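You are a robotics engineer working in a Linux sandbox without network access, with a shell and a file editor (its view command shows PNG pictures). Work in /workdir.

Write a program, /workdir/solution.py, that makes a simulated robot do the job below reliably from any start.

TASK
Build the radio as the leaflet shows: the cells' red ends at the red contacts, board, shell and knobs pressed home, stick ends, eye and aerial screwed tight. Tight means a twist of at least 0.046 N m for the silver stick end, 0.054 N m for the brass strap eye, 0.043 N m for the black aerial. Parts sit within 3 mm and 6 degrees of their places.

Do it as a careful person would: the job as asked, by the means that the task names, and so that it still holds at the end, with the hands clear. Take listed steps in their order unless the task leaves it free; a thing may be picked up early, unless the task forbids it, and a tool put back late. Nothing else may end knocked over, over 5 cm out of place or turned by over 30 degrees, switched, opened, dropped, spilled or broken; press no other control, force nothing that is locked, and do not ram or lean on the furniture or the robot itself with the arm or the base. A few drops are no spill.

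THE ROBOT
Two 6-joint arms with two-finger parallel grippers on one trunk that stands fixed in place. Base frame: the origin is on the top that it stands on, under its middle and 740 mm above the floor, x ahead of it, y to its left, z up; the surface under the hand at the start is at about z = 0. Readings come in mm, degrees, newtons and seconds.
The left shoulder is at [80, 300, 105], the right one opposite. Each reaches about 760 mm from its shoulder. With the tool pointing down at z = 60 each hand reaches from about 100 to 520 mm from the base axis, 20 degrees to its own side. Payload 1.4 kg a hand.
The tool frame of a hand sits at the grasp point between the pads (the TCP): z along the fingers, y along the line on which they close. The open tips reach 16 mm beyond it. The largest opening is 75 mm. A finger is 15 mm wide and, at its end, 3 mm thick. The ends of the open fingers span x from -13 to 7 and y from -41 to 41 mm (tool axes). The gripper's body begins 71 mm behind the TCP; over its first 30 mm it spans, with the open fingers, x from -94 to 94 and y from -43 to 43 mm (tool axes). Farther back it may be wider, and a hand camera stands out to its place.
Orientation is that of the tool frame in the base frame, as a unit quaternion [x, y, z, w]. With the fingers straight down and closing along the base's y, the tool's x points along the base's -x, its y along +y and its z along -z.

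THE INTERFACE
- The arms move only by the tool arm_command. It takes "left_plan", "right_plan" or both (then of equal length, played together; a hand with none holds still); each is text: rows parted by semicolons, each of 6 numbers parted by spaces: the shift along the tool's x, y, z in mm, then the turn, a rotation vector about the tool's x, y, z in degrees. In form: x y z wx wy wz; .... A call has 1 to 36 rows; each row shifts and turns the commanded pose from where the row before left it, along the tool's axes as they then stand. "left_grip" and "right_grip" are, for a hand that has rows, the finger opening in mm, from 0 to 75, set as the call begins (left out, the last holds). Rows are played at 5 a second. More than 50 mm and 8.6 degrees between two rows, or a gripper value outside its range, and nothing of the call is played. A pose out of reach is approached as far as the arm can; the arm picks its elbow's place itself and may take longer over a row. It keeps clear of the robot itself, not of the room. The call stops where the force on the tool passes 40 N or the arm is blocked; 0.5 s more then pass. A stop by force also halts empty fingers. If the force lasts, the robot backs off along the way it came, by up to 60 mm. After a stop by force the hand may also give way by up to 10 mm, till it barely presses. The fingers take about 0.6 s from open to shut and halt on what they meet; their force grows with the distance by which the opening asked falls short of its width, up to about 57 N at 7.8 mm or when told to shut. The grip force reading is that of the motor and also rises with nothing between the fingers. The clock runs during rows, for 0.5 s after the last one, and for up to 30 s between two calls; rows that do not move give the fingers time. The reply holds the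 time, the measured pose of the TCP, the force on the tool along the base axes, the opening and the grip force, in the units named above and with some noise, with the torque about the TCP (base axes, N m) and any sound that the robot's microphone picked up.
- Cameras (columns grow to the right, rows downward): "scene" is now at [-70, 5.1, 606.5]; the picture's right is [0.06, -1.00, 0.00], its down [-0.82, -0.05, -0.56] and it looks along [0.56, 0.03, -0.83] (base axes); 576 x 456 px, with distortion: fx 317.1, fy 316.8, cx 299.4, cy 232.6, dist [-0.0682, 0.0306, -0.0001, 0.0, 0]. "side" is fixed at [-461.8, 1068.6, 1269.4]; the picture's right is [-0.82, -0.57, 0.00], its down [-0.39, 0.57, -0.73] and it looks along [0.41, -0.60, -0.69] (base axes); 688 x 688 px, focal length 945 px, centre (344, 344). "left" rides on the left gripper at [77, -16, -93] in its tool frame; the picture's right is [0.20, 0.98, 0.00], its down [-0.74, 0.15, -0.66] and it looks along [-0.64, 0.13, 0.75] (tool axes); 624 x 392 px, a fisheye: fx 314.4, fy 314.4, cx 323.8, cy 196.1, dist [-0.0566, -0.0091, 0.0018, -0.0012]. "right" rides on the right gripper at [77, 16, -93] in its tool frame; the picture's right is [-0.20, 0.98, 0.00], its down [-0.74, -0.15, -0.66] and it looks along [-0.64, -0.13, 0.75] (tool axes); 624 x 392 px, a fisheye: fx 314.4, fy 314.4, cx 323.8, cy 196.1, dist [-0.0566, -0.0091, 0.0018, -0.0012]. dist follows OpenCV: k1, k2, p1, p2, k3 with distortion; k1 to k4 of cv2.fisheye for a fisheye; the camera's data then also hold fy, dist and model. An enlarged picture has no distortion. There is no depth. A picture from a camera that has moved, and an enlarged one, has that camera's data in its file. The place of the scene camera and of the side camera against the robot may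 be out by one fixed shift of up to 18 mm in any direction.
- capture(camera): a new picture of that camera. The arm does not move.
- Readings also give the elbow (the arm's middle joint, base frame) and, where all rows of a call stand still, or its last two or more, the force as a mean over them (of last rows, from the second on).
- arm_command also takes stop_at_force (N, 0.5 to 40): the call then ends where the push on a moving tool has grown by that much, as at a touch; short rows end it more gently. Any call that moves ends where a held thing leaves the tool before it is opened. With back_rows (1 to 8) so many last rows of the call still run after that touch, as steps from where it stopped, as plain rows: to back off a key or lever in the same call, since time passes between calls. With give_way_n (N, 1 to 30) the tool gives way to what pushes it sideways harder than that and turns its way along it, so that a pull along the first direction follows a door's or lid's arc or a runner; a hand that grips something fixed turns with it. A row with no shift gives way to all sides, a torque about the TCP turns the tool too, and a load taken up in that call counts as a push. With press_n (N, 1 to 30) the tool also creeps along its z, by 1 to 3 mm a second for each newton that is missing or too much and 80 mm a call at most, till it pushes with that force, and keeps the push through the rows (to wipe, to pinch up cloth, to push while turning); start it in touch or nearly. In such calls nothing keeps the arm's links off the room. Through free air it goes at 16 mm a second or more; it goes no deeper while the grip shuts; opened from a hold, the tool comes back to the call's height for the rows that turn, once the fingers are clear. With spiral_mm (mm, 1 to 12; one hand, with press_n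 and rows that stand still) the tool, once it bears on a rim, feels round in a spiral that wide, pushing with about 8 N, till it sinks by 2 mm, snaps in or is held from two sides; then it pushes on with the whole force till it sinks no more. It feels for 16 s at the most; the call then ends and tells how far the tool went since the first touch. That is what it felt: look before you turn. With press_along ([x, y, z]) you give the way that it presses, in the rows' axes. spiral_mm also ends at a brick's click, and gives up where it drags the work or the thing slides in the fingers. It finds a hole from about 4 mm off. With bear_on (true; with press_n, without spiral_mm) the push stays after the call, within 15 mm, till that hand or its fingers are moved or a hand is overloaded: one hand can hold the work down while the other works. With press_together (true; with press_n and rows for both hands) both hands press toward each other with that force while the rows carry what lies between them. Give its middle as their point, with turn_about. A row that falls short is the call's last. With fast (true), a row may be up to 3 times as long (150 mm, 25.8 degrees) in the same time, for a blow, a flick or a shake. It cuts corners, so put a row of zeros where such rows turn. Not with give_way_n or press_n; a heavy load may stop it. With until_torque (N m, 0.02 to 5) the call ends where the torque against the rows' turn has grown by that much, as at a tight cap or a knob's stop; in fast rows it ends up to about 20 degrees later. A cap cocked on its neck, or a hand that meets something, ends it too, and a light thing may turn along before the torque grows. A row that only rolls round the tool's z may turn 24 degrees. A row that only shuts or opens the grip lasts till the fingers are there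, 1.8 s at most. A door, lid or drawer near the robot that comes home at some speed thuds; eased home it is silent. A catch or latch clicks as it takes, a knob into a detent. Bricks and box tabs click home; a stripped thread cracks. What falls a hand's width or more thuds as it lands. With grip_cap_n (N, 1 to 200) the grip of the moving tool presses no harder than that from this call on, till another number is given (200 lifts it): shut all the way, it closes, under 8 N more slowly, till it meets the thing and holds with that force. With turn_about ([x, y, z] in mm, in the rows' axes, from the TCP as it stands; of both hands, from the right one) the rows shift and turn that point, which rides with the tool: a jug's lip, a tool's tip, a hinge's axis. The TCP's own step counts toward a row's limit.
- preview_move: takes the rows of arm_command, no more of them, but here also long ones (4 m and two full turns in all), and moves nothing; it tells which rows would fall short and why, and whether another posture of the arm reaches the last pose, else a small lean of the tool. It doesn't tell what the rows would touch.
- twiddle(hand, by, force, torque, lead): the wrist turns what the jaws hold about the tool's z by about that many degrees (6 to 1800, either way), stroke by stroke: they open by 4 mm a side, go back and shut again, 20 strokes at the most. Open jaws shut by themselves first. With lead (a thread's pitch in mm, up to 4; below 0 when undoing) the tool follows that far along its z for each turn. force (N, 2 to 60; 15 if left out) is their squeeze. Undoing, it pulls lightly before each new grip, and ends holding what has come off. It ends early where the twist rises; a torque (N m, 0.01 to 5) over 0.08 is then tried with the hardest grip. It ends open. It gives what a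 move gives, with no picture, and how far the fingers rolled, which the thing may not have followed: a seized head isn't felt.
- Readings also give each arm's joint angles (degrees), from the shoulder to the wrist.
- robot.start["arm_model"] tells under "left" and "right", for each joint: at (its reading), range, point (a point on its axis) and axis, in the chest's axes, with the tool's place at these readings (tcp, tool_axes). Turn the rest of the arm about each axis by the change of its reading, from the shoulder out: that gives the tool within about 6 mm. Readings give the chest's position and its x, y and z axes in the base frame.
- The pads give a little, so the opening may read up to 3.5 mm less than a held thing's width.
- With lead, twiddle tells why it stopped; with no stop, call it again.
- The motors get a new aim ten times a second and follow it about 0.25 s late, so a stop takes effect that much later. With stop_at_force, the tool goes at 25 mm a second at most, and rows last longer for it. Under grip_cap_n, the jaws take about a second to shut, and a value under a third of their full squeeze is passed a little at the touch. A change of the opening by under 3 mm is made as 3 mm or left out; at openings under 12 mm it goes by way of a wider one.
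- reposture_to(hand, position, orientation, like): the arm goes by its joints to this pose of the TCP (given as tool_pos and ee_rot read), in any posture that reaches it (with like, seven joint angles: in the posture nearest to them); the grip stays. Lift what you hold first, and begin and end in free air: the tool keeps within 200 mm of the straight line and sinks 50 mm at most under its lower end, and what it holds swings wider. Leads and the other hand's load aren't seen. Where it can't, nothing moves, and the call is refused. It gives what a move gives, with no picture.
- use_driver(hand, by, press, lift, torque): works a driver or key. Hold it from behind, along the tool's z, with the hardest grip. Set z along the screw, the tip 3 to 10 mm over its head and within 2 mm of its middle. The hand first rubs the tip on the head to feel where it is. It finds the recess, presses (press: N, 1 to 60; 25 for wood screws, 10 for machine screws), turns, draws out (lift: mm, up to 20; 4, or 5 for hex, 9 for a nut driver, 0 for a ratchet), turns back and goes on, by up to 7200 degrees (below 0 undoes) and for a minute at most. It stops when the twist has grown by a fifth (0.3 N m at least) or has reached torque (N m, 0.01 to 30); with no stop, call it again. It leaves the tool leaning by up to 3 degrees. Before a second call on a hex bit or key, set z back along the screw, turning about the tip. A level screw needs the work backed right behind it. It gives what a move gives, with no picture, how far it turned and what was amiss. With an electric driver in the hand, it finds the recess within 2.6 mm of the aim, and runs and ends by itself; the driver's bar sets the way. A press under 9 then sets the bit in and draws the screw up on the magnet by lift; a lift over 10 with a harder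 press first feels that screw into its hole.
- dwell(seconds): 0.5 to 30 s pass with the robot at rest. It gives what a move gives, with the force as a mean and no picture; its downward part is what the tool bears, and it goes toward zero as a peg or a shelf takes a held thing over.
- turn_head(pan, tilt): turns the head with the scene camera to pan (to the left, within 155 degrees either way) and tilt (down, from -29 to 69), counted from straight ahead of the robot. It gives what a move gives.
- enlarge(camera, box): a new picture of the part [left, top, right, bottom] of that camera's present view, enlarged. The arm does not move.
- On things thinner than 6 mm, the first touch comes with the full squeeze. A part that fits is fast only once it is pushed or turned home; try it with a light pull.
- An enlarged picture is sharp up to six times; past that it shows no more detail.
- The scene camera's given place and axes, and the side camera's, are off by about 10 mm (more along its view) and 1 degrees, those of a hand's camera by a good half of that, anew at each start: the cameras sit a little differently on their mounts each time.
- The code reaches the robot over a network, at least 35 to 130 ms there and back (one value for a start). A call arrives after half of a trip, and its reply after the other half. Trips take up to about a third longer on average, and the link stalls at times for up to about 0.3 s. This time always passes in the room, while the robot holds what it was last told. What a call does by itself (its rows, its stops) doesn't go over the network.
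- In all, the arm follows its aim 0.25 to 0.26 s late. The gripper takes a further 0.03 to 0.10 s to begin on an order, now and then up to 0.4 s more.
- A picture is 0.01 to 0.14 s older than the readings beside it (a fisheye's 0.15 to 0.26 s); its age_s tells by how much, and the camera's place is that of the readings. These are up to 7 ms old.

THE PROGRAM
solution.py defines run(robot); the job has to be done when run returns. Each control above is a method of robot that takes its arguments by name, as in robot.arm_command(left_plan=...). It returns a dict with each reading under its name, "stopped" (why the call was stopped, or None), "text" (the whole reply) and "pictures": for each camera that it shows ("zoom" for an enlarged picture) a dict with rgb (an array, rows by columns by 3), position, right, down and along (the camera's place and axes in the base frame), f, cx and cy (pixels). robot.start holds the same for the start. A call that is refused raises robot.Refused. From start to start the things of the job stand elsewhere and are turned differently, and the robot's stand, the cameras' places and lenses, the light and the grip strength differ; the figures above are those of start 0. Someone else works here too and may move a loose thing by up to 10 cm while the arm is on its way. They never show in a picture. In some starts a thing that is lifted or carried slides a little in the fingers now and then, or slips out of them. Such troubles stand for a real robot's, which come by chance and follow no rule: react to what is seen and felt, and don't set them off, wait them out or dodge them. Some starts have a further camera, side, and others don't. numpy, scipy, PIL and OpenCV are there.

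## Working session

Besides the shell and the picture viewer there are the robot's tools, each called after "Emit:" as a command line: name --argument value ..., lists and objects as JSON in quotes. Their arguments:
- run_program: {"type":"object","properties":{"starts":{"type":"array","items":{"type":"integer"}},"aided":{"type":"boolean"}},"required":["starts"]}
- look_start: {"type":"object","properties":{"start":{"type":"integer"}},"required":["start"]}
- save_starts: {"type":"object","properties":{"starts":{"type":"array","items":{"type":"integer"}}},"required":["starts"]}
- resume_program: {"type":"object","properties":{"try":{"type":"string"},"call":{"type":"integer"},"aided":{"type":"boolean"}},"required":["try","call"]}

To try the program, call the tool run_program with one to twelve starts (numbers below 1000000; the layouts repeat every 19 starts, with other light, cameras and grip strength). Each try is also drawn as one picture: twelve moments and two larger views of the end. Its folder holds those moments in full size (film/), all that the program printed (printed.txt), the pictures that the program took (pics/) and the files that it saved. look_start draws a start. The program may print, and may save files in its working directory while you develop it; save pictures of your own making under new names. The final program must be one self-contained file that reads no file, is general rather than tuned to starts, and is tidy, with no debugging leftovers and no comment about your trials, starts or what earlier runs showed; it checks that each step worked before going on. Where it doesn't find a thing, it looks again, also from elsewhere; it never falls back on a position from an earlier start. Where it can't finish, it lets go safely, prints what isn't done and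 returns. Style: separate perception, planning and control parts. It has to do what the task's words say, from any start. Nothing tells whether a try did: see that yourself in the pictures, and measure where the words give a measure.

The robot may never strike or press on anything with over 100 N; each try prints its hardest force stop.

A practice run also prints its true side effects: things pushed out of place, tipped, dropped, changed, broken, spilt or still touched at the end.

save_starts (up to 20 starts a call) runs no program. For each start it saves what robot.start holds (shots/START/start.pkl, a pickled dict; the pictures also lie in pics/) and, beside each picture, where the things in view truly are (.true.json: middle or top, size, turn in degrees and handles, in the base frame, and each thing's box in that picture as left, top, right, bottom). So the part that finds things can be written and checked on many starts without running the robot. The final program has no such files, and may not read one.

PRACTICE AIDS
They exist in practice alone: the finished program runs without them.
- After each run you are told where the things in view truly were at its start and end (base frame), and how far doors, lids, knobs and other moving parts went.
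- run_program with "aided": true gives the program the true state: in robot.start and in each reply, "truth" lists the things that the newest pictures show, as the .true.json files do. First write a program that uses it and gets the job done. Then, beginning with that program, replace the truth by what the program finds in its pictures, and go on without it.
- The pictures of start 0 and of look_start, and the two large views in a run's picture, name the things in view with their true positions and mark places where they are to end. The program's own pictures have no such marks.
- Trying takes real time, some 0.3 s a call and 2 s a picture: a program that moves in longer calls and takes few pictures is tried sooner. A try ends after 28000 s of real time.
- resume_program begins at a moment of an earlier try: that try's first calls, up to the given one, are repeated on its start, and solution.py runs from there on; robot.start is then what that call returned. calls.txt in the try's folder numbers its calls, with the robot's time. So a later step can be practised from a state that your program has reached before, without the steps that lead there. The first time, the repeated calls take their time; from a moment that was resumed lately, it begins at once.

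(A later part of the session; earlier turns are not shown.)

```bash
cd /workdir && cat src/n_skills.py
```

```text
# ======================================================================
# Control: skills
# ======================================================================

GRIP_FORCE = 45.0
SCREW_GRIP = 60.0
TIGHT = 2.5       # a thread is tightened to so many times the twist that is asked
POISE = 2.7       # a load is aimed from this height over the mouth of its guides
SHUNNED = 8.0     # the price put on a pose of the tool that has failed
SEEN = 0.33       # the least score at which a part counts as seen
GLIMPSED = 0.18   # under this score, what is between the fingers is not the part as it was expected


@dataclass
class Load:
    """A part in a hand."""
    part: Part
    hand: Hand
    T: np.ndarray  # its pose in the tool's frame
    width: float   # the opening that the fingers read on it
    planned: Grasp
    score: float = 0.0  # of its last sighting

    @property
    def grasp(self):
        """The grasp as it has turned out."""
        T = nearest_twin(self.part.kind.spins, self.T, inverse(self.planned.T))
        return replace(self.planned, T=inverse(T))

    @property
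    def has_shifted(self):
        change = step_between(self.planned.T, self.grasp.T)
        return norm(change[:3]) > 3 or norm(change[3:]) > 5


class Builder:
    def __init__(self, robot):
        self.rig = Rig(robot)
        self.bench = None
        self.load = None
        self.prices = []

    @contextlib.contextmanager
    def shunning(self, arm, tool):
        """Puts a price on a pose of the tool if what is tried with it fails."""
        try:
            yield
        except Setback:
            self.prices.append((arm, tool, SHUNNED))
            raise

    # ---- getting about

    def park(self, hand):
        """Folds the arm back, out of the way of the other and of the scene camera."""
        if hand.parked:
            return
        swing = 0 if hand.arm.side == 'right' else -20
        ready, folded = np.array([swing, -5, 95, 62, 90, 0.0]), np.array([swing, -35, 95, 45, 90, 100.0])
        stretches = [between(hand.joints, ready)]
        if self.bench:
            stretches = self.route(hand, hand.arm.forward(ready), hand.width)
        hand.follow(stretches[:-1] + [np.vstack([stretches[-1], between(ready, folded)])])
        hand.parked = True

    def park_both(self):
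        for hand in self.rig.hands.values():
            self.park(hand)

    def call_out(self, arm):
        """The hand of this arm, with the other one parked."""
        for other in self.rig.hands:
            if other is not arm:
                self.park(self.rig.hands[other])
        return self.rig.hands[arm]

    def route(self, hand, goal, opening):
        load = None
        if self.load:
            shape = self.load.part.kind.shape
            load = apply(self.load.T, np.vstack([shape.edges[::len(shape.edges) // 80 + 1, :3], shape.corners()[::4]]))
        stretches = plan_route(hand.arm, hand.T, goal, self.bench.heights(), opening, load)
        if stretches is None:
            raise Setback('there is no clear way')
        return stretches

    def travel(self, hand, goal, opening=None):
        hand.follow(self.route(hand, goal, hand.width if opening is None else opening), opening)

    # ---- getting to know the bench and the arms

    def overviews(self, radio):
        """Pictures of all the table around the radio, from the scene camera."""
        return [self.rig.scene_picture((x, radio[1, 3] + y, MAT_TOP), 150) for x in (150, 310, 470) for y in range(-440, 441, 220)]

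    def find_back_shell(self):
        rig = self.rig
        for head in (None, (15, 55), (-15, 55), (0, 45)):
            if head:
                rig.turn_head(*head)
            eye, along = rig.scene_camera[:3, 3], rig.scene_camera[:3, 2]
            guess = pose(eye + along * (MAT_TOP - eye[2]) / along[2], rot_z(-90))
            fit = find_radio(rig.scene_picture(guess[:3, 3], 380), guess, 240, range(-24, 25, 6), 1.5)
            fit = find_radio(rig.scene_picture(fit.T[:3, 3], 150), fit.T, 15, (-2, 0, 2), 1.5)
            if fit.support > 0.5:
                return fit.T
        raise Setback('the back shell is not in sight')

    def find_bench(self):
        """Finds the back shell, the mat, the leaflet and the mast, and sets the scene camera's pose right by them."""
        rig, seen = self.rig, self.find_back_shell()
        radio = rig.calibration.rough_radio = pose(np.r_[seen[:2, 3], MAT_TOP], rot_z(heading(seen[:, 0])))
        rig.scene_camera = radio @ inverse(seen) @ rig.scene_camera
        pictures = self.overviews(radio)
        fit = fit_shape(pictures, Shape(3.0).add(MAT).add(BACK), radio, belief(radio, 5, 1),
                        [picture.hiders for picture in pictures], (8, 4, 2))
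        rig.scene_camera = radio @ inverse(fit.T) @ rig.scene_camera
        self.bench = Bench(list(rig.hands), radio)
        guess = radio @ LEAFLET_PLACE @ pose(20 * Y)
        fit = find_leaflet(rig.scene_picture(apply(guess, (0, 80, 125)), 420), guess)
        if fit.support > 0.3:
            self.bench.leaflet = LEAFLET_STAND, fit.T
        fit = find_mast(rig.scene_picture(45 * Z, 110))
        if fit.support > 0.4:
            self.bench.mast = fit.T

    def calibrate(self, arm, views=7):
        """Learns the errors of an arm by looking at the back shell from several postures."""
        hand, calibration, heights = self.call_out(arm), self.rig.calibration, self.bench.heights()
        postures = viewing_postures(arm, calibration.mount(arm), calibration.radio[:3, 3], (210, 430), heights)
        slopes = calibration.slopes(arm, postures)
        hand.follow([between(hand.joints, np.array([10, -5, 95, 62, 90, 0.0]))])
        self.sight_fingers(hand)
        good = 0
        for _ in range(min(3 * views, len(postures))):
            worth = calibration.doubt(slopes) - np.abs(postures - hand.joints).max(axis=1) / 150
            k = worth.argmax()
            stretches = plan_route(arm, hand.T, arm.forward(postures[k]), heights, 75)
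            postures, slopes = np.delete(postures, k, 0), np.delete(slopes, k, 0)
            if stretches is None:
                continue
            hand.follow(stretches)
            picture = hand.picture(calibration.radio[:3, 3], 135 if good else 170)
            fit = find_radio(picture, calibration.radio, 45 if good < 3 else 15, (-5, -2.5, 0, 2.5, 5), 3 if good < 3 else 1)
            if fit.support > 0.55:
                calibration.add_view(arm, picture.read, picture.T, fit)
                good += 1
            if good == views:
                change = calibration.radio @ inverse(self.bench.radio)
                self.rig.scene_camera = change @ self.rig.scene_camera
                return self.bench.move_frame(change)
        raise Setback(f'the {arm.side} hand cannot make out the back shell')

    def sight_fingers(self, hand):
        calibration, pictures, openings = self.rig.calibration, [], []
        for opening in (24, 75):
            hand.grip(opening)
            hand.play([np.zeros(6)])
            picture = hand.picture(apply(hand.T, (-5, 0, -10)), 30 + opening / 2)
            picture.T = calibration.stated_mounts[hand.arm]
            pictures.append(picture)
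            openings.append(round(2 * hand.width) / 2)
        for fit in find_fingers(pictures, openings):
            if fit.support > 0.5:
                calibration.add_view(hand.arm, None, pictures[0].T, fit)

    # ---- finding the parts

    def survey(self):
        """Makes sure of the loose parts with the scene camera, and looks for those whose places are unknown."""
        bench, view = self.bench, self.rig.scene_picture
        self.park_both()
        bench.confirm(view)
        if bench.lost():
            self.verify(bench.search(view, self.overviews(bench.radio)))
            self.hunt()
        if bench.lost():
            self.park_both()
            bench.search(view, self.overviews(bench.radio))

    def verify(self, parts):
        """Has a closer look at parts that were seen but faintly, and forgets those that are not there."""
        for part in parts:
            with contextlib.suppress(Setback):
                self.look_at(self.peer_at(apply(part.T, part.kind.middle)), part, VERIFIED)
            part.last_T = None

    def peer_at(self, point):
        """Brings the nearer hand to where its camera sees a point. Returns that hand."""
        for arm in sorted(self.rig.hands, key=lambda arm: norm(arm.base - point)):
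            postures = viewing_postures(arm, self.rig.calibration.mount(arm), point, (190, 380), self.bench.heights())
            if len(postures):
                hand = self.call_out(arm)
                self.travel(hand, arm.forward(postures[norm(postures - hand.joints).argmin()]), 75)
                return hand
        raise Setback('no hand can look there')

    def hunt(self):
        """Looks all over the table with the hands' cameras until no part is missing."""
        bench = self.bench
        spots = [(x, bench.radio[1, 3] + y, MAT_TOP) for y in (0, 200, 400, -200, -400) for x in (160, 400)]
        for spot in [*bench.last_seen, *np.array(spots)]:
            if not bench.lost():
                return
            with contextlib.suppress(Setback):
                hand = self.peer_at(spot)
                self.verify(bench.search(hand.picture, [hand.picture(spot, 170)]))
        bench.misses.clear()

    def choose(self, kind, seat):
        """The loose part of this kind that is easiest to get to the seat."""
        if not self.bench.loose(kind):
            self.survey()
        parts = self.bench.loose(kind)
        if not parts:
            raise Setback(f'no {kind.name} is in sight')
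        if len(parts) == 1:
            return parts[0]
        legs = [plan_leg(part, self.bench.seat_pose(kind, seat), self.bench, self.prices) for part in parts]
        return parts[np.argmin([leg.cost if leg else np.inf for leg in legs])]

    # ---- taking a part

    def look_at(self, hand, part, least=SEEN):
        """Measures how a part lies. Under the least score it looks again, and wider."""
        kind, centre, reach = part.kind, apply(part.T, part.kind.middle), 12
        picture = hand.picture(centre, kind.radius + reach + 8)
        hiders = self.bench.hiders(picture, centre, kind.radius, part)
        sighting = fit_resting(picture, kind, part.T, self.bench.ground(kind), hiders)
        if sighting.score < 0.65 or not part.sure:
            sighting.score += 0.04 * part.sure
            sighting = best_of([sighting, self.bench.sight(picture, part, centre, reach)])
        if sighting.score < least:
            self.rig.call('dwell', seconds=1)
            sighting = self.bench.sight(hand.picture(centre, kind.radius + 45), part, centre, 35)
            if sighting.score < max(FOUND, least) or not self.bench.has_room(kind, sighting.T, part):
                self.bench.miss(part)
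                raise Setback(f'the {kind.name} is not where it was')
        part.T, part.sure = sighting.T, True

    def line_up(self, part, seat, aside=False):
        """Brings a hand over the part, looking and planning until both agree. Returns the leg to make."""
        staying = []
        for looks in range(8):
            leg = plan_leg(part, self.bench.seat_pose(part.kind, seat), self.bench, self.prices + staying, aside)
            if leg is None:
                self.make_way(part, aside)
                continue
            hand, hover = self.call_out(leg.arm), drawn_back(leg.take, HOVER)
            miss = step_between(hand.T, hover)
            if staying and norm(miss[:3]) < 7 and norm(miss[3:]) < 9:
                return leg
            with self.shunning(leg.arm, leg.take):
                self.travel(hand, hover, min(75, leg.grasp.width + 24))
            planned = part.T
            self.look_at(hand, part)
            take = nearest_twin(part.kind.spins, part.T, planned) @ inverse(planned) @ leg.take
            change = step_between(leg.take, take)
            if looks > 1 and norm(change[:3]) < 2 and norm(change[3:]) < 3:
                return replace(leg, take=take)
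            staying = [(leg.arm, leg.take, -3.0 - 2 * looks)]
        raise Setback(f'the hand does not come to rest over the {part.kind.name}')

    def make_way(self, part, is_obstacle):
        """Has a closer look at a part that no hand can get at, or else moves a neighbour away from it."""
        centre = apply(part.T, part.kind.middle)
        if not part.sure:
            return self.look_at(self.peer_at(centre), part)
        obstacle = None if is_obstacle else obstacle_to(part, self.bench, self.prices)
        if obstacle is None:
            part.sure = False
            raise Setback(f'no hand can get the {part.kind.name} to its seat')
        self.bench.reserved.append(centre)
        leg = self.line_up(obstacle, 0, aside=True)
        self.take(obstacle, leg)
        self.set_down(0, leg.put)

    def close_on(self, part, hand, grasp, goal):
        """Shuts the fingers on a part that lies between them, and makes sure that it is the part."""
        hand.creep_to(goal)
        hand.grip(0, grip_cap_n=GRIP_FORCE)
        if grasp.width - 4.5 < hand.width < grasp.width + 0.5:
            centred = stepped(goal, step_between(goal, hand.T) * (1, 0, 1, 0, 1, 0))
            self.load = Load(part, hand, inverse(centred) @ part.T, hand.width, grasp)
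            self.look_at_load(tolerances=(5, 5, 0.4))
        if not self.load or self.load.score < GLIMPSED:
            self.load, part.sure = None, False
            hand.grip(grasp.width + 2 * grasp.gap)
            raise Setback(f'the fingers did not close on the {part.kind.name}')
        part.T = None

    def take(self, part, leg):
        hand, grasp, goal = self.rig.hands[leg.arm], leg.grasp, leg.take
        with self.shunning(leg.arm, goal):
            hand.go_straight(drawn_back(goal, 30), grasp.width + 2 * grasp.gap)
            if grasp.gap < TAKE_GAP:
                hand.ease_to(drawn_back(goal, 15))
                hand.creep_to(drawn_back(goal, 15))
            if hand.ease_to(drawn_back(goal, 1)) or norm((hand.T - goal)[:3, 3]) > 9:
                raise Setback(f'something is in the way of the {part.kind.name}')
            self.close_on(part, hand, grasp, goal)
            for _ in range(2 * leg.last):
                if abs(step_between(grasp.T, self.load.grasp.T)[0]) > max(2.2, 0.12 * grasp.width):
                    self.let_go(grasp.gap)
                    self.close_on(part, hand, grasp, nearest_twin(part.kind.spins, part.T, hand.T @ inverse(grasp.T)) @ grasp.T)
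            hand.go_straight(shifted(hand.T, LIFT * Z))

    def feel_load(self):
        """Forgets the load if the fingers have shut past it."""
        load = self.load
        if load and load.hand.width < load.width - 3:
            self.load, self.bench.last_seen = None, [np.r_[load.hand.T[:2, 3], MAT_TOP]]
            raise Setback(f'the {load.part.kind.name} has slipped out')
< truncated lines 316-318 >
...rt lies in the fingers. Returns the picture."""
        self.feel_load()
        load, kind = self.load, self.load.part.kind
        picture = load.hand.picture(apply(load.hand.T @ load.T, kind.middle), max(kind.radius + 8, radius))
        sighting = fit_held(picture, kind, picture.tool @ load.T, tolerances)
        load.score = sighting.score
        if sighting.score > SEEN:
            load.T = inverse(picture.tool) @ sighting.T
        return picture

    def let_go(self, gap=RELEASE_GAP):
        load, self.load = self.load, None
        load.part.T = load.hand.T @ load.T
        load.hand.grip(load.planned.width + 2 * gap)

    def back_off(self, hand):
        """Draws the open hand back from a part as far as the arm reaches, or else lifts it."""
        postures = hand.line_to(drawn_back(hand.T, HOVER))[0]
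        try:
            hand.follow([postures[:max(1, np.argmin(np.r_[joint_margin(postures) > 1, False]))]], pace=15)
        except Setback:
            hand.rise(LIFT)

    # ---- putting it down

    def set_down(self, seat, put=None):
        """Sets the load on the table, with the tool at this pose if the load is still held as planned."""
        load = self.load
        hand, part = load.hand, load.part
        for _ in range(3):
            if put is None or load.has_shifted:
                load.planned = load.grasp
                put = plan_put(part.kind, hand.T @ load.T, hand.arm, load.grasp, self.bench.seat_pose(part.kind, seat),
                               self.bench, self.prices)
            with self.shunning(hand.arm, put):
                self.travel(hand, shifted(put, LIFT * Z))
            self.look_at_load()
            if not load.has_shifted:
                break
        points = underside(part.kind.shape, put @ load.T)
        drop = (points[:, 2] - self.bench.heights().floor(points)).min()
        hand.go_straight(shifted(put, (8 - drop) * Z))
        hand.ease_to(shifted(put, -drop * Z))
        self.let_go()
        part.T = come_to_rest(part.kind, part.T, self.bench.ground(part.kind))
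        self.back_off(hand)

    # ---- getting it into its guides

    def sight_radio(self, picture, point, without=None):
        """The radio's pose as this picture shows it around a point."""
        bench, hiders = self.bench, list(picture.hiders)
        if self.load:
            hiders.append((self.load.part.kind.shape, picture.tool @ self.load.T, -0.3))
        if without:
            hiders.append((without.kind.shape, without.T, -0.3))
        shape = Shape(1.5).add(BACK)
        for part in bench.placed(without):
            if part.seat is not None:
                shape.add(part.kind.shape, inverse(bench.radio) @ part.T)
        anchor = pose(apply(inverse(bench.radio), point))
        T = bench.radio @ anchor
        fit = fit_shape([picture], Shape(1.2).add(shape, inverse(anchor)), T, belief(T, (1.5, 1.5, 0.7), 0.25, 0.8),
                        [hiders], (3, 1.5, 0.8))
        return fit.T @ inverse(anchor) if fit.support > 0.4 and fit.length > 60 else bench.radio

    def sight_load(self, seat):
        """Looks at the load and the radio. Returns the load's pose and the nearest one that it would have on its seat."""
        load, kind = self.load, self.load.part.kind
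        radio = self.sight_radio(self.look_at_load(55), self.bench.seat_pose(kind, seat)[:3, 3])
        actual = load.hand.T @ load.T
        return actual, nearest_twin(kind.spins, radio @ kind.seats[seat], actual)

    def carry_over(self, seat, put=None):
        """Carries the load to over its seat; put is the tool's pose there, if the load is still held as planned."""
        load = self.load
        arm, kind, home = load.hand.arm, load.part.kind, self.bench.seat_pose(load.part.kind, seat)
        if put is None or load.has_shifted:
            load.planned = load.grasp
            staying = [(arm, shifted(load.hand.T, (home - load.hand.T @ load.T)[2, 3] * Z), -3.0)]
            access = Access([arm], kind, [home], self.bench.heights(), 'seat', self.prices + staying, [load.grasp])
            if access.costs.min() == np.inf:
                raise Setback(f'the {kind.name} has shifted too far in the fingers')
            put = access.tools[0, 0, 0]
        with self.shunning(arm, put):
            self.travel(load.hand, shifted(put, (kind.entry + kind.skirt + LIFT) * Z))

    def aim(self, seat, offset):
        """Brings the load, by sight, to just over the mouth of its guides, or this far off it. Returns that mouth."""
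        load = self.load
        hand, kind = load.hand, load.part.kind
        for looks in range(16):
            actual, home = self.sight_load(seat)
            mouth = shifted(home, offset + kind.entry * Z)
            askew = turn_vector(mouth[:3, :3] @ actual[:3, :3].T)
            spin = askew[2] * (abs(askew[2]) > 0.3 + 15 / kind.radius + looks ** 2 / 150)
            shares = hand.fine_moves(actual[:3, 3], (mouth - actual)[:3, 3], spin)[0] - (0, POISE, 0, 0)
            shares[1] *= abs(shares[1]) > 1.2
            if load.has_shifted:
                self.carry_over(seat)
            elif norm(shares[:3]) > 4.5 or norm(askew[:2]) > 1.5 + 0.1 * looks or abs(spin) > 3:
                height = max(POISE + 1.5, (actual - mouth)[2, 3] - LIFT)
                if hand.ease_to(shifted(mouth, height * Z) @ inverse(load.T)):
                    hand.go_straight(shifted(hand.T, 8 * Z))
            elif spin or np.abs(shares[:3]).max() > 0.4 + looks ** 2 / 100:
                hand.creep(actual[:3, 3], shares)
            else:
                return mouth
        raise Setback(f'the {kind.name} does not come to rest over its seat')

    def enter(self, mouth, forces):
        """Lowers the load until it is in, or has withstood each of these pushes.

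        At first the shoulder alone moves, which keeps the load on its line.
        """
        hand, kind = self.load.hand, self.load.part.kind
        point = (hand.T @ self.load.T)[:3, 3]
        shares, units = hand.fine_moves(point, mouth[:3, 3] - point)
        first = hand.joints + np.arange(1.2, shares[1] + 4.5, 1.2)[:, None] * units[1]
        inside = shifted(mouth, (kind.stop - kind.entry) * Z) @ inverse(self.load.T)
        goal = shifted(inside, -(0.5 if kind.spare else 3) * Z)
        path = np.vstack([first, hand.arm.backward(straight(hand.arm.forward(first[-1]), goal, 1.5)[1:])])
        for force in forces:
            if hand.T[2, 3] > inside[2, 3] + 1 + 0.1 * kind.entry and not self.rig.snapped:
                hand.feel_along(path[~(hand.arm.forward(path)[:, 2, 3] > hand.T[2, 3] - 0.5)], force)

    def insert(self, seat, put):
        """Carries the load to its seat and gets it into its guides, trying afresh wherever it is caught."""
        load = self.load
        hand, kind = load.hand, load.part.kind
        self.carry_over(seat, put)
        self.rig.heard, catches = '', []
        for _ in range(8):
            ray = (hand.T @ load.T - hand.T @ self.rig.calibration.mount(hand.arm))[:3, 3]
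            offset = next_aim(kind, catches, ray)
            self.enter(self.aim(seat, offset), kind.pushes)
            actual, home = self.sight_load(seat)
            miss = apply(actual, kind.middle) - apply(home, kind.middle)
            raised = np.cross(Z, turn_vector(actual[:3, :3] @ home[:3, :3].T))
            height = miss[2] + 0.4 * max(norm(raised) - 1.5, 0)
            if self.rig.snapped or has_entered(kind, height, catches) and norm(miss[:2]) < 5:
                return
            catches.append((offset, miss - kind.entry * Z, raised))
            lift = max(kind.entry + POISE - miss[2], 2.5) + kind.radius * np.radians(norm(raised))
            if lift < 5:
                hand.creep(actual[:3, 3], np.array([0, -lift, 0, 0]))
            else:
                hand.go_straight(shifted(hand.T, (lift + 2) * Z))
        self.prices.append((hand.arm, home @ inverse(load.T), SHUNNED))
        raise Setback(f'the {kind.name} does not go into its guides')

    # ---- making it fast

    def press_home(self, hand):
        """Pushes ever harder until a snap is heard. True if it was."""
        for force in (10, 16, 23, 30, 30):
            if not self.rig.snapped:
                hand.press(force, 1.2)
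        hand.ease_off()
        return self.rig.snapped

    def push_down(self, part):
        """Presses a part home with the shut fingertips."""
        top = apply(part.T, part.kind.crown)
        arm, tool = plan_push({arm: hand.joints for arm, hand in self.rig.hands.items()}, top, self.bench.heights())
        hand = self.call_out(arm)
        self.travel(hand, shifted(tool, (part.kind.stop + LIFT) * Z), 0)
        hand.ease_to(shifted(tool, (part.kind.stop + 8) * Z))
        self.rig.heard = ''
        hand.feel_to(shifted(tool, -2 * Z), 6)
        part.fast = self.press_home(hand)
        for radius in (3.5, 5.5):
            if part.kind is FRONT and not part.fast:
                hand.rub(8, radius)
                part.fast = self.press_home(hand)
        self.back_off(hand)
        if not part.fast:
            self.check(part, hand, tolerance=1.2)

    def start_thread(self):
        """Gives the load its first turn on the thread, under a light push."""
        hand, part = self.load.hand, self.load.part
        axis = (hand.T @ self.load.T)[:3, 3]
        postures, here = circling(hand.arm, hand.T, axis, self.bench.heights(), self.load.planned.width)
        if len(postures) - here < 50 and here > 4:
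            hand.twist(postures[here::-1], 2 * TIGHT * part.kind.torque)
            here = 0
        part.turned, _ = hand.twist(postures[here:], TIGHT * part.kind.torque, **hand.pushing(4))
        hand.ease_off()

    def stroke_for(self, arm, part, axis):
        """The postures through which an arm can turn a part that is on its thread at this axis."""
        T = pose(np.r_[axis[:2], part.T[2, 3]])
        return screwing_stroke(arm, part.kind, T, self.bench.heights(part))

    def tighten(self, hand, part, stroke):
        """Screws a part on, stroke by stroke, until its twist has twice in a row risen over what is asked."""
        kind, width, stops = part.kind, part.kind.holds[0].width, 0
        if len(stroke) < 10:
            raise Setback(f'there is no room to turn the {kind.name}')
        while stops < (2 if part.turned > 0.85 * THREAD_TURN else 4):
            here = np.abs(stroke[:, 5] - hand.joints[5]).argmin()
            hand.play(hand.rows([stroke[here::-1]], 42), width + 2 * TAKE_GAP)
            hand.grip(0, grip_cap_n=SCREW_GRIP)
            found = width - 4.5 < hand.width < width + 1.5
            turned, tight = hand.twist(stroke, TIGHT * kind.torque) if found else (0, False)
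            hand.grip(width + 2 * TAKE_GAP)
            part.turned += max(turned, 5)
            stops = stops + 1 if tight and turned < 25 else int(tight)
            if not found or part.turned > 2.5 * THREAD_TURN:
                part.loosen()
                raise Setback(f'the {kind.name} is not on its thread')
        part.fast = True
        self.back_off(hand)

    def fasten(self, seat):
        """Lets go of the inserted load, and makes it fast as far as the hand that brought it can."""
        hand, part, kind = self.load.hand, self.load.part, self.load.part.kind
        if kind.fastening == 'screw':
            self.start_thread()
        elif kind.fastening == 'press' and not kind.spare:
            self.press_home(hand)
        self.let_go()
        axis = part.T[:3, 3]
        part.T, part.seat = self.bench.seat_pose(kind, seat), seat
        if kind.fastening == 'screw':
            return self.tighten(hand, part, self.stroke_for(hand.arm, part, axis))
        part.fast = self.rig.snapped and kind.fastening == 'press'
        self.back_off(hand)
        if kind.fastening == 'set':
            self.check(part, hand)

    def finish(self, part):
        """Makes a part fast that already stands on its seat."""
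        if part.kind.fastening == 'press':
            return self.push_down(part)
        if part.kind.fastening == 'set':
            return self.check(part)
        arm = max(self.rig.hands, key=lambda arm: len(self.stroke_for(arm, part, part.T[:3, 3])))
        hand, stroke = self.call_out(arm), self.stroke_for(arm, part, part.T[:3, 3])
        if len(stroke):
            start = arm.forward(stroke[len(stroke) // 2])
            self.travel(hand, drawn_back(start, LIFT), part.kind.holds[0].width + 2 * TAKE_GAP)
            hand.ease_to(start)
        self.tighten(hand, part, stroke)

    # ---- checking and mending

    def sight_seated(self, view, part):
        """The step by which a part is off its seat in a picture that view takes, and the support for it."""
        kind, centre = part.kind, apply(part.T, part.kind.middle)
        picture = view(centre, max(kind.radius + 8, 50))
        hiders = self.bench.hiders(picture, centre, kind.radius, without=part)
        T = self.sight_radio(picture, part.T[:3, 3], part) @ inverse(self.bench.radio) @ part.T
        fit = fit_shape([picture], kind.shape, T, belief(T, (0.3, 0.3, 4), 1.5, 1), [hiders], (5, 2.5, 1))
        return np.r_[(fit.T - T)[:3, 3], angle_between(fit.T[:3, 2], T[:3, 2])], fit.support

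    def check(self, part, hand=None, tolerance=2.6):
        """Looks whether a part sits on its seat, from up to three sides; if not, it counts as loose again."""
        def views():
            if hand:
                yield hand.picture
            self.park_both()
            yield self.rig.scene_picture
            yield self.peer_at(part.T[:3, 3]).picture

        for view in views():
            off, support = self.sight_seated(view, part)
            if support > 0.5 and abs(off[2]) < tolerance and off[3] < 4:
                part.fast = True
                return
        part.loosen()
        raise Setback(f'the {part.kind.name} is not on its seat')

    def recover(self, seat):
        """Gets the hands empty and clear after a setback, and looks the table over."""
        if self.load:
            hand = self.load.hand
            hand.grip(0, grip_cap_n=GRIP_FORCE)
            self.feel_load()
            if hand.T[2, 3] < 90:
                with contextlib.suppress(Setback):
                    hand.rise(LIFT)
            self.look_at_load()
            self.set_down(seat)
        for hand in self.rig.hands.values():
            if not hand.parked and hand.T[2, 3] < 90:
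                if hand.reading('gripper_force') > 10:
                    hand.grip(hand.width + 2 * RELEASE_GAP)
                with contextlib.suppress(Setback):
                    self.back_off(hand)
        self.survey()

    def stand_clear(self):
        """Lowers a load until it rests, lets go of it, and folds the arms back."""
        if self.load:
            hand = self.load.hand
            hand.feel_to(shifted(hand.T, (MAT_TOP - hand.T[2, 3]) * Z), 6)
            self.let_go()
            self.back_off(hand)
        self.park_both()
```

```bash
cd /workdir && cat src/m_rig.py
```

```text
# ======================================================================
# Control: moves and pictures
# ======================================================================

FINE_JOINTS = [0, 1, 3, 5]  # turn, shoulder, wrist pitch and roll move the tool across, down, outward and round
STICTION = 0.35             # a joint cannot be made to move the tool by less than this
SLACK = 0.15                # the turning joint lags behind its reading by up to so many degrees, either way


def plan_text(rows):
    return '; '.join(' '.join(f'{value:.3f}' for value in row) for row in rows)


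def rows_along(start, path, postures, pace, easing):
    """Rows from the start through a dense path of poses, which the arm has in these postures.

    Each is at most pace mm long, ever shorter if easing, and bends no joint faster than it follows.
    """
    rows, last, posture = [], start, postures[0]
    for k, T in enumerate(path):
        ahead = min(k + 1, len(path) - 1)
        step, bend = step_between(last, path[ahead]), np.abs(postures[ahead] - posture)[1:4].max()
        longest = min(pace, 1 + 0.4 * norm(path[-1][:3, 3] - last[:3, 3])) if easing else pace
        if ahead == k or norm(step[:3]) > longest or norm(step[3:]) > 8.3 or bend > 6.5:
            for U in straight(last, T, 45)[1:] if norm(step_between(last, T)[3:]) > 8.5 else [T]:
                rows.append(step_between(last, U))
                last, posture = U, postures[k]
    return rows


def zoom_box(lens, camera, point, radius):
    """The part of a camera's plain picture that holds a ball around a point."""
    centre = apply(inverse(camera), point)
    pixel, half = lens.pixels(centre)[0], radius * lens.focal[0] / norm(centre)
    pixel = np.clip(pixel, half / 2, lens.size - half / 2)
    return [int(v) for v in np.r_[np.maximum(pixel - half, 0), np.minimum(pixel + half, lens.size)]]


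class Rig:
    """The robot, with its latest readings and what is known of its errors."""

    def __init__(self, robot):
        self.robot, self.readings = robot, robot.start
        self.heard = ''  # the sounds since this was last cleared
        pictures = robot.start['pictures']
        self.hands = {arm: Hand(self, arm, Lens(pictures[arm.side])) for arm in (Arm('left'), Arm('right'))}
        self.calibration = Calibration({arm: inverse(hand.read_pose) @ camera_pose(pictures[arm.side])
                                        for arm, hand in self.hands.items()})
        self.scene_lens, self.scene_camera = Lens(pictures['scene']), camera_pose(pictures['scene'])

    def call(self, control, **arguments):
        try:
            reply = getattr(self.robot, control)(**arguments)
        except self.robot.Refused as refusal:
            raise Setback(f'{control} was refused: {refusal}') from refusal
        if 'left_tool_pos' in reply:
            self.readings = reply
            for hand in self.hands.values():
                hand.follow_slack()
        self.heard += ' '.join(line for line in reply['text'].splitlines() if 'heard' in line)
        return reply

    @property
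    def snapped(self):
        return 'snap' in self.heard or 'click' in self.heard

    def scene_picture(self, point, radius):
        box = zoom_box(self.scene_lens, self.scene_camera, point, radius)
        arms = [(arm.shape(hand.joints), np.eye(4), 0.0) for arm, hand in self.hands.items()]
        return Picture(self.call('enlarge', camera='scene', box=box)['pictures']['zoom'], self.scene_camera, arms)

    def turn_head(self, pan, tilt):
        self.call('turn_head', pan=pan, tilt=tilt)
        self.scene_camera = camera_pose(self.call('capture', camera='scene')['pictures']['scene'])


class Hand:
    """One arm with its gripper and camera. All poses given to it are true ones, not readings."""

    def __init__(self, rig, arm, lens):
        self.rig, self.arm, self.lens = rig, arm, lens
        self.ideal = Arm(arm.side)  # the arm as the robot's readings have it
        self.parked = False
        self.slack, self.last_turn = 0.0, self.ideal.backward(self.read_pose)[0]

    def reading(self, name):
        return self.rig.readings[f'{self.arm.side}_{name}']

    @property
    def read_pose(self):
        return pose(self.reading('tool_pos'), Rotation.from_quat(self.reading('ee_rot')).as_matrix())

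    def follow_slack(self):
        turn_now = self.ideal.backward(self.read_pose)[0]
        self.slack, self.last_turn = np.clip(self.slack + turn_now - self.last_turn, -SLACK, SLACK), turn_now

    def read_joints(self, read_pose):
        return self.ideal.backward(read_pose) - self.slack * np.eye(6)[0]

    @property
    def joints(self):
        read = self.read_joints(self.read_pose)
        return read + self.arm.sag(read)

    @property
    def T(self):
        return self.arm.forward(self.joints)

    @property
    def width(self):
        return self.reading('width')

    def picture(self, point, radius):
        """An enlarged picture of a ball around a point; it also notes the joint readings and the tool's pose."""
        calibration = self.rig.calibration
        box = zoom_box(self.lens, self.T @ calibration.mount(self.arm), point, radius)
        data = self.rig.call('enlarge', camera=self.arm.side, box=box)['pictures']['zoom']
        read = self.read_joints(camera_pose(data) @ inverse(calibration.stated_mounts[self.arm]))
        tool = self.arm.forward(read + self.arm.sag(read))
        picture = Picture(data, tool @ calibration.mount(self.arm), [(finger_shape(round(2 * self.width) / 2), tool, -0.4)])
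        picture.read, picture.tool = read, tool
        return picture

    def commands(self, postures):
        """The poses to ask for, so that the arm comes to these postures."""
        return self.ideal.forward(postures - self.arm.sag(postures) + self.slack * np.eye(6)[0])

    def rows(self, stretches, pace, easing=False):
        """Rows along stretches of postures, with a halt after each."""
        rows, last = [], self.read_pose
        for postures in stretches:
            if not np.isfinite(postures).all():
                raise Setback('a pose is out of reach')
            path = self.commands(postures)
            rows += rows_along(last, path, postures, pace, easing) + [np.zeros(6)]
            last = path[-1]
        return rows

    def play(self, rows, opening=None, **options):
        self.parked = False
        if opening is not None:
            options[f'{self.arm.side}_grip'] = float(np.clip(opening, 0, 75))
        for first in range(0, len(rows), 36):
            reply = self.rig.call('arm_command', **{f'{self.arm.side}_plan': plan_text(rows[first:first + 36])}, **options)
            if reply['stopped'] or 'out of reach' in reply['text']:
                break
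        return reply

    def follow(self, stretches, opening=None, pace=42.0):
        """A move through free air."""
        reply = self.play(self.rows(stretches, pace) + [np.zeros(6)], opening)
        miss = step_between(self.T, self.arm.forward(stretches[-1][-1]))
        if reply['stopped'] or norm(miss[:3]) > 15 or norm(miss[3:]) > 6:
            raise Setback(f'the {self.arm.side} arm stopped short: {reply["stopped"] or "out of reach"}')

    def line_to(self, T):
        return [self.arm.backward(straight(self.T, T, 0.5))]

    def go_straight(self, T, opening=None, pace=15.0):
        self.follow(self.line_to(T), opening, pace)

    def rise(self, height):
        self.follow([rising(self.arm, self.T, self.T[2, 3] + height)], pace=15)

    def ease_to(self, T, opening=None):
        """Goes straight to T, slowly over the last millimetres. True if it met something."""
        return bool(self.play(self.rows(self.line_to(T), 5, easing=True), opening, stop_at_force=15)['stopped'])

    def fine_moves(self, point, shift, spin=0.0):
        """Splits a small shift of a point of the tool, and a spin about the upright, among the fine joints.

        Returns each joint's share in mm, or in degrees for the roll, and the posture's change for a unit of each.
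        """
        levers = self.arm.levers(self.joints, point)[FINE_JOINTS][:, [0, 1, 2, 5]]
        sizes = np.r_[norm(levers[:3, :3]), 1]
        shares = np.linalg.lstsq((levers / sizes[:, None]).T, np.r_[shift, spin], rcond=0.1)[0]
        return shares, np.eye(6)[FINE_JOINTS] / sizes[:, None]

    def creep(self, point, shares):
        """Makes these fine moves, urging each joint on until its friction has let it follow."""
        start, way, urged = self.T, np.sign(shares) * (np.abs(shares) > STICTION), np.zeros(4)
        for _ in range(12):
            moved = self.T @ inverse(start)
            done, units = self.fine_moves(point, apply(moved, point) - point, heading(moved[:, 0]))
            left = (shares - done) * way
            way *= (left > STICTION) & (urged - done * way < 9)
            if not way.any():
                return
            steps = np.abs(way) * np.clip(left, 0.5, 3)
            change = (way * steps) @ units
            change[0] += abs(way[0]) * (way[0] * SLACK - self.slack) / 2
            urged += steps
            if self.play([step_between(*self.commands(self.joints + [0 * change, change])), np.zeros(6)])['stopped']:
                return

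    def creep_to(self, T):
        point = self.T[:3, 3]
        self.creep(point, self.fine_moves(point, T[:3, 3] - point)[0] * (1, 1, 1, 0))

    def feel_along(self, postures, force):
        """Goes slowly through these postures until the tool is pushed back with this force. True if it met something."""
        path = [self.read_pose, *self.commands(postures)]
        if not np.isfinite(path).all():
            raise Setback('a pose is out of reach')
        rows = [step_between(A, B) for A, B in itertools.pairwise(path)]
        return bool(self.play(rows + [np.zeros(6)], stop_at_force=force)['stopped'])

    def feel_to(self, T, force):
        return self.feel_along(self.arm.backward(straight(self.T, T, 2.0)[1:]), force)

    def pushing(self, force):
        """The options of a move that pushes straight down with this force."""
        return {'press_n': force, 'press_along': [float(v) for v in -self.T[2, :3]]}

    def press(self, force, seconds, **options):
        """Pushes straight down, from a touch or nearly."""
        return self.play([np.zeros(6)] * round(5 * seconds), **self.pushing(force), **options)

    def rub(self, force, radius):
        """Pushes straight down while the upright tool goes round a small circle."""
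        points = radius * np.vstack([0 * X, X / 2, circle(12), X, X / 2, 0 * X])
        self.play([np.r_[step, 0, 0, 0] for step in np.diff(points, axis=0)], **self.pushing(force))

    def twist(self, postures, torque, **options):
        """Turns through these postures until it takes this torque. Returns the angle, and whether the torque came."""
        before = self.T
        rows = [step_between(A, B) for A, B in itertools.pairwise(self.commands(postures[::4]))]
        stopped = self.play(rows, until_torque=torque, **options)['stopped']
        return (heading(before[:, 1]) - heading(self.T[:, 1]) + 60) % 360 - 60, 'torque' in (stopped or '')

    def ease_off(self):
        """Takes back a push, so that the hand stays where it is when the fingers open."""
        self.press(1.5, 1.2)

    def grip(self, opening, **options):
        return self.play([np.zeros(6)], opening, **options)
```

```bash
cd /workdir && ls runs/027_start115 runs/027_start115/film | head -50; cat dev/tr.sh; for s in 115 116 117 118 121 125 126 127 129 130 132; do echo "== $s"; grep -E "FAILED|BUG" runs/027_start$s/trace.txt | cut -c1-170 | head -12; done
```

```text
runs/027_start115:
cal.pkl
calls.txt
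film
film.png
keep
look
pics
printed.txt
solution.py
start.pkl
state
trace.txt

runs/027_start115/film:
00_0s.png
01_52s.png
02_104s.png
03_180s.png
04_259s.png
05_414s.png
06_577s.png
07_838s.png
08_992s.png
09_1224s.png
10_1438s.png
11_1695s.png
#!/bin/bash
# tr.sh RUNDIR FROM TO [all]
awk -v a=$2 -v b=$3 '{n=substr($0,2,4)+0} n>=a && n<=b' runs/$1/trace.txt | sed -E 's/ ?\|? ?stops so far: [0-9]+, the hardest at [0-9]+ N//; s/\(the readings are from after the stop\); the commanded pose is now the measured one//g; s/\| stopped in row.*//' | grep -v "\] *park$" | { if [ -z "$4" ]; then grep -v " \. . arm_com [0-9]*  \[[^]]*\] F \[[^]]*\] w [0-9.]* [-0-9.]* *$" | grep -v "{'[a-z]*_grip': [0-9.]*} \[[^]]*\] F \[[^]]*\] w [0-9.]* [-0-9.]* *$"; else cat; fi; } | sed 's/np.float64//; s/array//; s/  */ /g' | cut -c1-${W:-230}
== 115
[ 601 1006.8] FAILED stick end the fingers did not close on the stick end
== 116
[ 193  334.5] FAILED radio module the radio module is not where it was
== 117
[ 413  613.6] FAILED switch no hand can get the switch to its seat
[ 426  641.0] FAILED switch no hand can get the switch to its seat
[ 438  667.6] FAILED switch no hand can get the switch to its seat
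[ 450  693.8] FAILED switch no hand can get the switch to its seat
[ 462  719.3] FAILED switch no hand can get the switch to its seat
[ 474  746.6] FAILED switch no hand can get the switch to its seat
[ 746 1254.2] FAILED knob the fingers did not close on the knob
[ 762 1304.4] FAILED knob the knob is not where it was
[ 800 1334.8] FAILED knob no hand can get the knob to its seat
[ 839 1370.2] FAILED knob no hand can get the knob to its seat
[ 878 1404.3] FAILED knob no hand can get the knob to its seat
[ 917 1439.6] FAILED knob no hand can get the knob to its seat
== 118
[ 697  931.7] FAILED front shell the front shell has shifted too far in the fingers
[ 952 1184.0] FAILED front shell the front shell has shifted too far in the fingers
[1047 1308.3] FAILED strap eye the fingers did not close on the strap eye
== 121
[ 251  442.5] FAILED radio module the right arm stopped short: stopped in row 4 (right hand): the held thing left the tool; the commanded pose is now the measured one
[ 565  903.5] FAILED front shell the left arm stopped short: stopped in row 25 (left hand): the held thing left the tool; the commanded pose is now the measured one
[ 615  947.8] FAILED front shell the switch is not on its seat
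[ 658  986.7] FAILED switch the switch is not where it was
[ 695 1015.1] FAILED switch the switch is not where it was
[ 762 1094.7] FAILED switch the switch is not where it was
[ 917 1299.7] FAILED switch the switch is not where it was
[1007 1486.8] FAILED switch no hand can get the switch to its seat
[1030 1561.3] FAILED switch the switch is not where it was
[1116 1642.9] FAILED switch the left arm stopped short: out of reach
== 125
[ 160  285.6] FAILED cell the left arm stopped short: stopped in row 4 (left hand): the held thing left the tool; the commanded pose is now the measured one
[ 333  498.9] FAILED display the display has shifted too far in the fingers
[ 567  825.4] FAILED front shell the left arm stopped short: stopped in row 10 (left hand): the held thing left the tool; the commanded pose is now the measured one
[ 614  866.8] FAILED front shell the front shell has shifted too far in the fingers
== 126
[ 242  368.7] FAILED main board the main board does not go into its guides
[1077 1612.0] FAILED stick end the stick end does not go into its guides
[1323 2164.0] FAILED aerial the aerial has shifted too far in the fingers
== 127
[ 113  207.9] FAILED main board the main board is not where it was
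[ 712 1013.2] FAILED front shell the front shell has shifted too far in the fingers
== 129
[ 150  277.7] FAILED cell the left arm stopped short: stopped in row 7 (left hand): the held thing left the tool; the commanded pose is now the measured one
== 130
[ 104  193.0] FAILED main board the main board is not where it was
== 132
[ 674 1089.2] FAILED knob the left arm stopped short: out of reach
[ 765 1286.6] FAILED stick end the stick end is not where it was
```

```bash
cd /workdir && cat dev/hooks.py | head -220
```

```text
for _n in ('find_bench','calibrate','line_up','take','set_down','insert','carry_over','aim','enter','survey','verify','hunt','make_way','press_home','start_thread','tighten','push_down','fasten','finish','check','recover','stand_clear'):
    if hasattr(Builder,_n): traced(Builder,_n)
@after(G,'find_radio')
def _(r,pic,guess,*a): note('radio fit',round(r.support,2),step_between(guess,r.T)); shot(pic,[(BACK,r.T)],f'radio {r.support:.2f}',pic.hiders); keep('radio',pic,fit=(r.T,r.support,r.information))
@after(G,'find_mast')
def _(r,pic): note('mast',r.T[:3,3],round(r.support,2)); shot(pic,[(MAST_RIM,r.T)],f'mast {r.support:.2f}'); keep('mast',pic,fit=(r.T,r.support))
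@after(G,'find_fingers')
def _(r,pics,ws):
    for f,p,w in zip(r,pics,ws): note('fingers',w,round(f.support,2),step_between(np.eye(4),f.T)); shot(p,[(finger_shape(w),f.T)],f'fingers {f.support:.2f}'); keep(f'fingers{int(w)}',p,fit=(f.T,f.support,f.information),w=w)
@after(Builder,'calibrate')
def _(r,b,arm,*a):
    c=b.rig.calibration; note('cal',c.values[c._places(arm)].ravel(),'radio',c.radio[:3,3],round(heading(c.radio[:,0]),2))
    note('resid',np.array([step_between(c._expected(a,rd),seen) for a,rd,seen,_ in c.views if a is arm and rd is not None]).std(0))
    pickle.dump(dict(mounts=[c.stated_mounts[a] for a in c.arms],rough=c.rough_radio,values=c.values,views=[(c.arms.index(v[0]),)+v[1:4] for v in c.views],),open('cal.pkl','wb'))
_pic=Hand.picture
def _p(s,*a):
    STATE['pic']=_pic(s,*a); return STATE['pic']
Hand.picture=_p
_look=Builder.look_at
def _l(b,hand,part,*a):
    T0=part.T
    try: return _look(b,hand,part,*a)
    finally:
        pic=STATE['pic']; K=part.kind; keep('look',pic,kind=K.name,T0=T0,T1=part.T)
        if part.T is None: shot(pic,[(K.shape,T0)],'LOST',pic.hiders)
        else:
            f=fit_shape([pic],K.shape,part.T,belief(part.T,.01,.01),[pic.hiders],(1,)); s=judge(pic,K,f,pic.hiders).score
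            note('saw',K.name,round(s,2),apply(part.T,K.middle).round(1),'up',part.T[2,:3],'vs truth',off_truth(K,part.T)); shot(pic,[(K.shape,part.T)],f'look {s:.2f}',pic.hiders)
Builder.look_at=_l
@after(G,'fit_held')
def _(r,pic,K,T,tol):
    tool,hiders=pic.tool,pic.hiders; note('held',K.name,round(r.score,2),'moved',tool[:3,:3].T@(apply(r.T,K.middle)-apply(T,K.middle)),step_between(T,r.T)[3:],'vs truth',off_truth(K,r.T)); shot(pic,[(K.shape,r.T)],f'held {r.score:.2f}',hiders); keep('held',pic,kind=K.name,T0=T,T1=r.T)
@after(Builder,'sight_radio')
def _(r,b,pic,point,*a):
    note('radio seen off by',apply(r@inverse(b.bench.radio),point)-point,step_between(b.bench.radio,r)[3:],'' if r is not b.bench.radio else 'NOFIT'); STATE['radio']=r
_spic=Rig.scene_picture
def _sp(s,*a):
    STATE['pic']=_spic(s,*a); return STATE['pic']
Rig.scene_picture=_sp
@after(Builder,'sight_seated')
def _(r,b,view,part):
    note('seated',part.kind.name,r[0],round(r[1],2),'seat vs truth',off_truth(part.kind,part.T)); pic=STATE['pic']; T=STATE['radio']@inverse(b.bench.radio)@part.T
    shot(pic,[(part.kind.shape,T)],f'check {r[1]:.2f}',pic.hiders); keep('check',pic,kind=part.kind.name,T1=T)
@after(Builder,'sight_load')
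def _(r,b,seat):
    a,h=r; k=b.load.part.kind; note('MISS',k.name,(a-h)[:3,3],turn_vector(a[:3,:3]@h[:3,:3].T))
@after(G,'next_aim')
def _(r,kind,c,ray):
    if c: note('next aim',r,'ray',unit(ray))
@after(Bench,'search')
def _(r,b,*a):
    note('faint',[p.kind.name for p in r]); note('found',[(p.kind.name,apply(p.T,p.kind.middle).round().tolist()) for p in b.placed() if not p.sure and p.seat is None],'LOST',[p.kind.name for p in b.lost()])
    for p in b.placed():
        if p.seat is None and STATE.get('surveys'): shot(STATE['builder'].rig.scene_picture(apply(p.T,p.kind.middle),p.kind.radius+30),[(p.kind.shape,p.T)],p.kind.name) if not p.sure and p.T is not STATE['known'].get(p) else 0
    STATE['surveys']=1; STATE['known']={p:p.T for p in b.parts}
_bi=build_in
def build_in(b,kind,seat):
    note('STEP',kind.name,seat); store(b)
    try: return _bi(b,kind,seat)
    except Setback as e: note('FAILED',kind.name,e); print(STATE['n'],kind.name,seat,e); raise
    except Exception as e: note('FAILED BUG',traceback.format_exc()); print(STATE['n'],'BUG',traceback.format_exc()[-300:]); raise
_ready=get_ready
def get_ready(b):
    if G.get('SAVED'): return restore(b)
    a=[t['centre'] for t in STATE['truth'] or [] if 'aerial' in t['name']]
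    _ready(b)
    if a: STATE['to_true']=pose([a[0][0]-140,a[0][1]+150,8.],rot_z(-90))@inverse(b.bench.radio); note('mast in true frame',apply(STATE['to_true'],b.bench.mast[:3,3]))
@after(G,'plan_leg')
def _(r,part,*a):
    note('leg',r and f'{r.arm.side} slant {slant(r.grasp)} last {r.last} cost {r.cost:.1f} take {r.take[:3,3].round()} put {r.put[:3,3].round()} q {r.arm.backward(r.take).round()}')

def store(b):
    os.makedirs('state',exist_ok=True); c=b.rig.calibration
    d=dict(mounts=list(c.stated_mounts.values()),rough=c.rough_radio,values=c.values,cov=c.covariance,views=[(c.arms.index(v[0]),)+v[1:] for v in c.views],radio=b.bench.radio,
           parts=[(p.T,p.seat,p.sure,p.fast,p.turned) for p in b.bench.parts],parked=[h.parked for h in b.rig.hands.values()],to_true=STATE.get('to_true'),n=STATE['n'],readings={k:v for k,v in b.rig.readings.items() if k not in('pictures','truth')},
           mast=b.bench.mast,leaflet=b.bench.leaflet[1],lenses=[h.lens.__dict__ for h in b.rig.hands.values()]+[b.rig.scene_lens.__dict__],cam=b.rig.scene_camera)
    pickle.dump(d,open(f'state/{STATE["n"]:04d}.pkl','wb'))
def restore(b):
    d=pickle.loads(SAVED); c=b.rig.calibration; c.stated_mounts=dict(zip(c.arms,d['mounts'])); c.rough_radio=d['rough']; c._adopt(d['values']); c.covariance=d['cov']; c.views=[(c.arms[v[0]],)+v[1:] for v in d['views']]
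    b.bench=Bench(c.arms,d['radio']); b.rig.readings=d['readings']; STATE['n']=d['n']; b.rig.scene_camera=d['cam']
    if d['to_true'] is not None: STATE['to_true']=d['to_true']
    for p,v in zip(b.bench.parts,d['parts']): p.T,p.seat,p.sure,p.fast,p.turned=v
    b.bench.leaflet=(LEAFLET_STAND,d['leaflet']); b.bench.mast=d.get('mast',np.eye(4))
    for h,v in zip(b.rig.hands.values(),d['parked']): h.parked=v

@after(Hand,'twist')
def _(r,*a,**k): note('twist',round(r[0]),r[1])
```

```bash
cd /workdir && W=210 dev/tr.sh 027_start117 395 500 | grep -v "radio seen\|MISS\|held " | head -70
```

```text
[ 395 572.7] leg None
[ 395 572.7] make_way switch False
[ 395 572.7] line_up stick end 0
[ 395 572.7] leg right slant 90m last False cost 60.4 take [393. -97. 27.] put [ 178. -118. 27.] q [29. 42. 70. 74. 91. 15.]
[ 398 588.8] saw stick end 0.71 [394.4 -91.9 14.1] up [1. 0. 0.01] vs truth [-0.8 1.3 0.1]
[ 398 588.8] leg right slant 90 last False cost 45.5 take [396. -92. 26.] put [ 182. -121. 26.] q [29. 43. 68. 74. 91. 14.]
[ 400 593.1] saw stick end 0.72 [394.2 -91.8 14.1] up [1. 0. 0.01] vs truth [-1. 1.5 0.1]
[ 400 593.1] leg right slant 90 last False cost 43.4 take [396. -91. 27.] put [ 182. -121. 26.] q [29. 43. 69. 74. 91. 14.]
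[ 400 593.1] take stick end
[ 402 599.4] . r arm_com 8 {'stop_at_force': 15} [395.38 -90.12 29.69] F [-0.6, 0.6, 0.8] w 21.6 0.1 
[ 405 602.5] . r arm_com 1 {'grip_cap_n': 45.0, 'right_grip': 0.0} [397.35 -91.72 24.92] F [0.1, 0.6, 0.0] w 10.7 45.6 
[ 407 604.2] set_down 0
[ 411 610.5] . r arm_com 4 {'stop_at_force': 15} [ 181.75 -121.1 25.52] F [-1.5, 0.1, 2.9] w 10.7 45.9 
[ 413 613.6] leg None
[ 413 613.6] make_way switch False
[ 413 613.6] SETBACK make_way no hand can get the switch to its seat
[ 413 613.6] SETBACK line_up no hand can get the switch to its seat
[ 413 613.6] FAILED switch no hand can get the switch to its seat
[ 413 613.6] recover 0
[ 414 617.0] survey
[ 424 623.0] STEP switch 0
[ 424 623.0] leg None
[ 424 623.0] leg None
[ 424 623.0] line_up switch 0
[ 424 623.0] leg None
[ 424 623.0] make_way switch False
[ 426 641.0] saw switch 0.82 [302.4 -31.7 32.3] up [0. 0. 1.] vs truth [-0.7 -0.2 0.3]
[ 426 641.0] leg None
[ 426 641.0] make_way switch False
[ 426 641.0] SETBACK make_way no hand can get the switch to its seat
[ 426 641.0] SETBACK line_up no hand can get the switch to its seat
[ 426 641.0] FAILED switch no hand can get the switch to its seat
[ 426 641.0] recover 0
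[ 426 641.0] survey
[ 436 650.1] STEP switch 0
[ 436 650.1] leg None
[ 436 650.1] leg None
[ 436 650.1] line_up switch 0
[ 436 650.1] leg None
[ 436 650.1] make_way switch False
[ 438 667.6] saw switch 0.81 [303.1 -32.3 32.3] up [0. 0. 1.] vs truth [-0. -0.8 0.3]
[ 438 667.6] leg None
[ 438 667.6] make_way switch False
[ 438 667.6] SETBACK make_way no hand can get the switch to its seat
[ 438 667.6] SETBACK line_up no hand can get the switch to its seat
[ 438 667.6] FAILED switch no hand can get the switch to its seat
[ 438 667.6] recover 0
[ 438 667.6] survey
[ 448 676.6] STEP switch 0
[ 448 676.6] leg None
[ 448 676.6] leg None
[ 448 676.6] line_up switch 0
[ 448 676.6] leg None
[ 448 676.6] make_way switch False
[ 450 693.8] saw switch 0.81 [302.4 -31.6 32.3] up [0. 0. 1.] vs truth [-0.8 -0.1 0.3]
[ 450 693.8] leg None
[ 450 693.8] make_way switch False
[ 450 693.8] SETBACK make_way no hand can get the switch to its seat
[ 450 693.8] SETBACK line_up no hand can get the switch to its seat
[ 450 693.8] FAILED switch no hand can get the switch to its seat
[ 450 693.8] recover 0
[ 450 693.8] survey
[ 460 702.6] STEP switch 0
[ 460 702.6] leg None
[ 460 702.6] leg None
[ 460 702.6] line_up switch 0
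[ 460 702.6] leg None
[ 460 702.6] make_way switch False
[ 462 719.3] saw switch 0.82 [302.1 -31.5 32.3] up [0. 0. 1.] vs truth [-1.1 -0. 0.3]
[ 462 719.3] leg None
```

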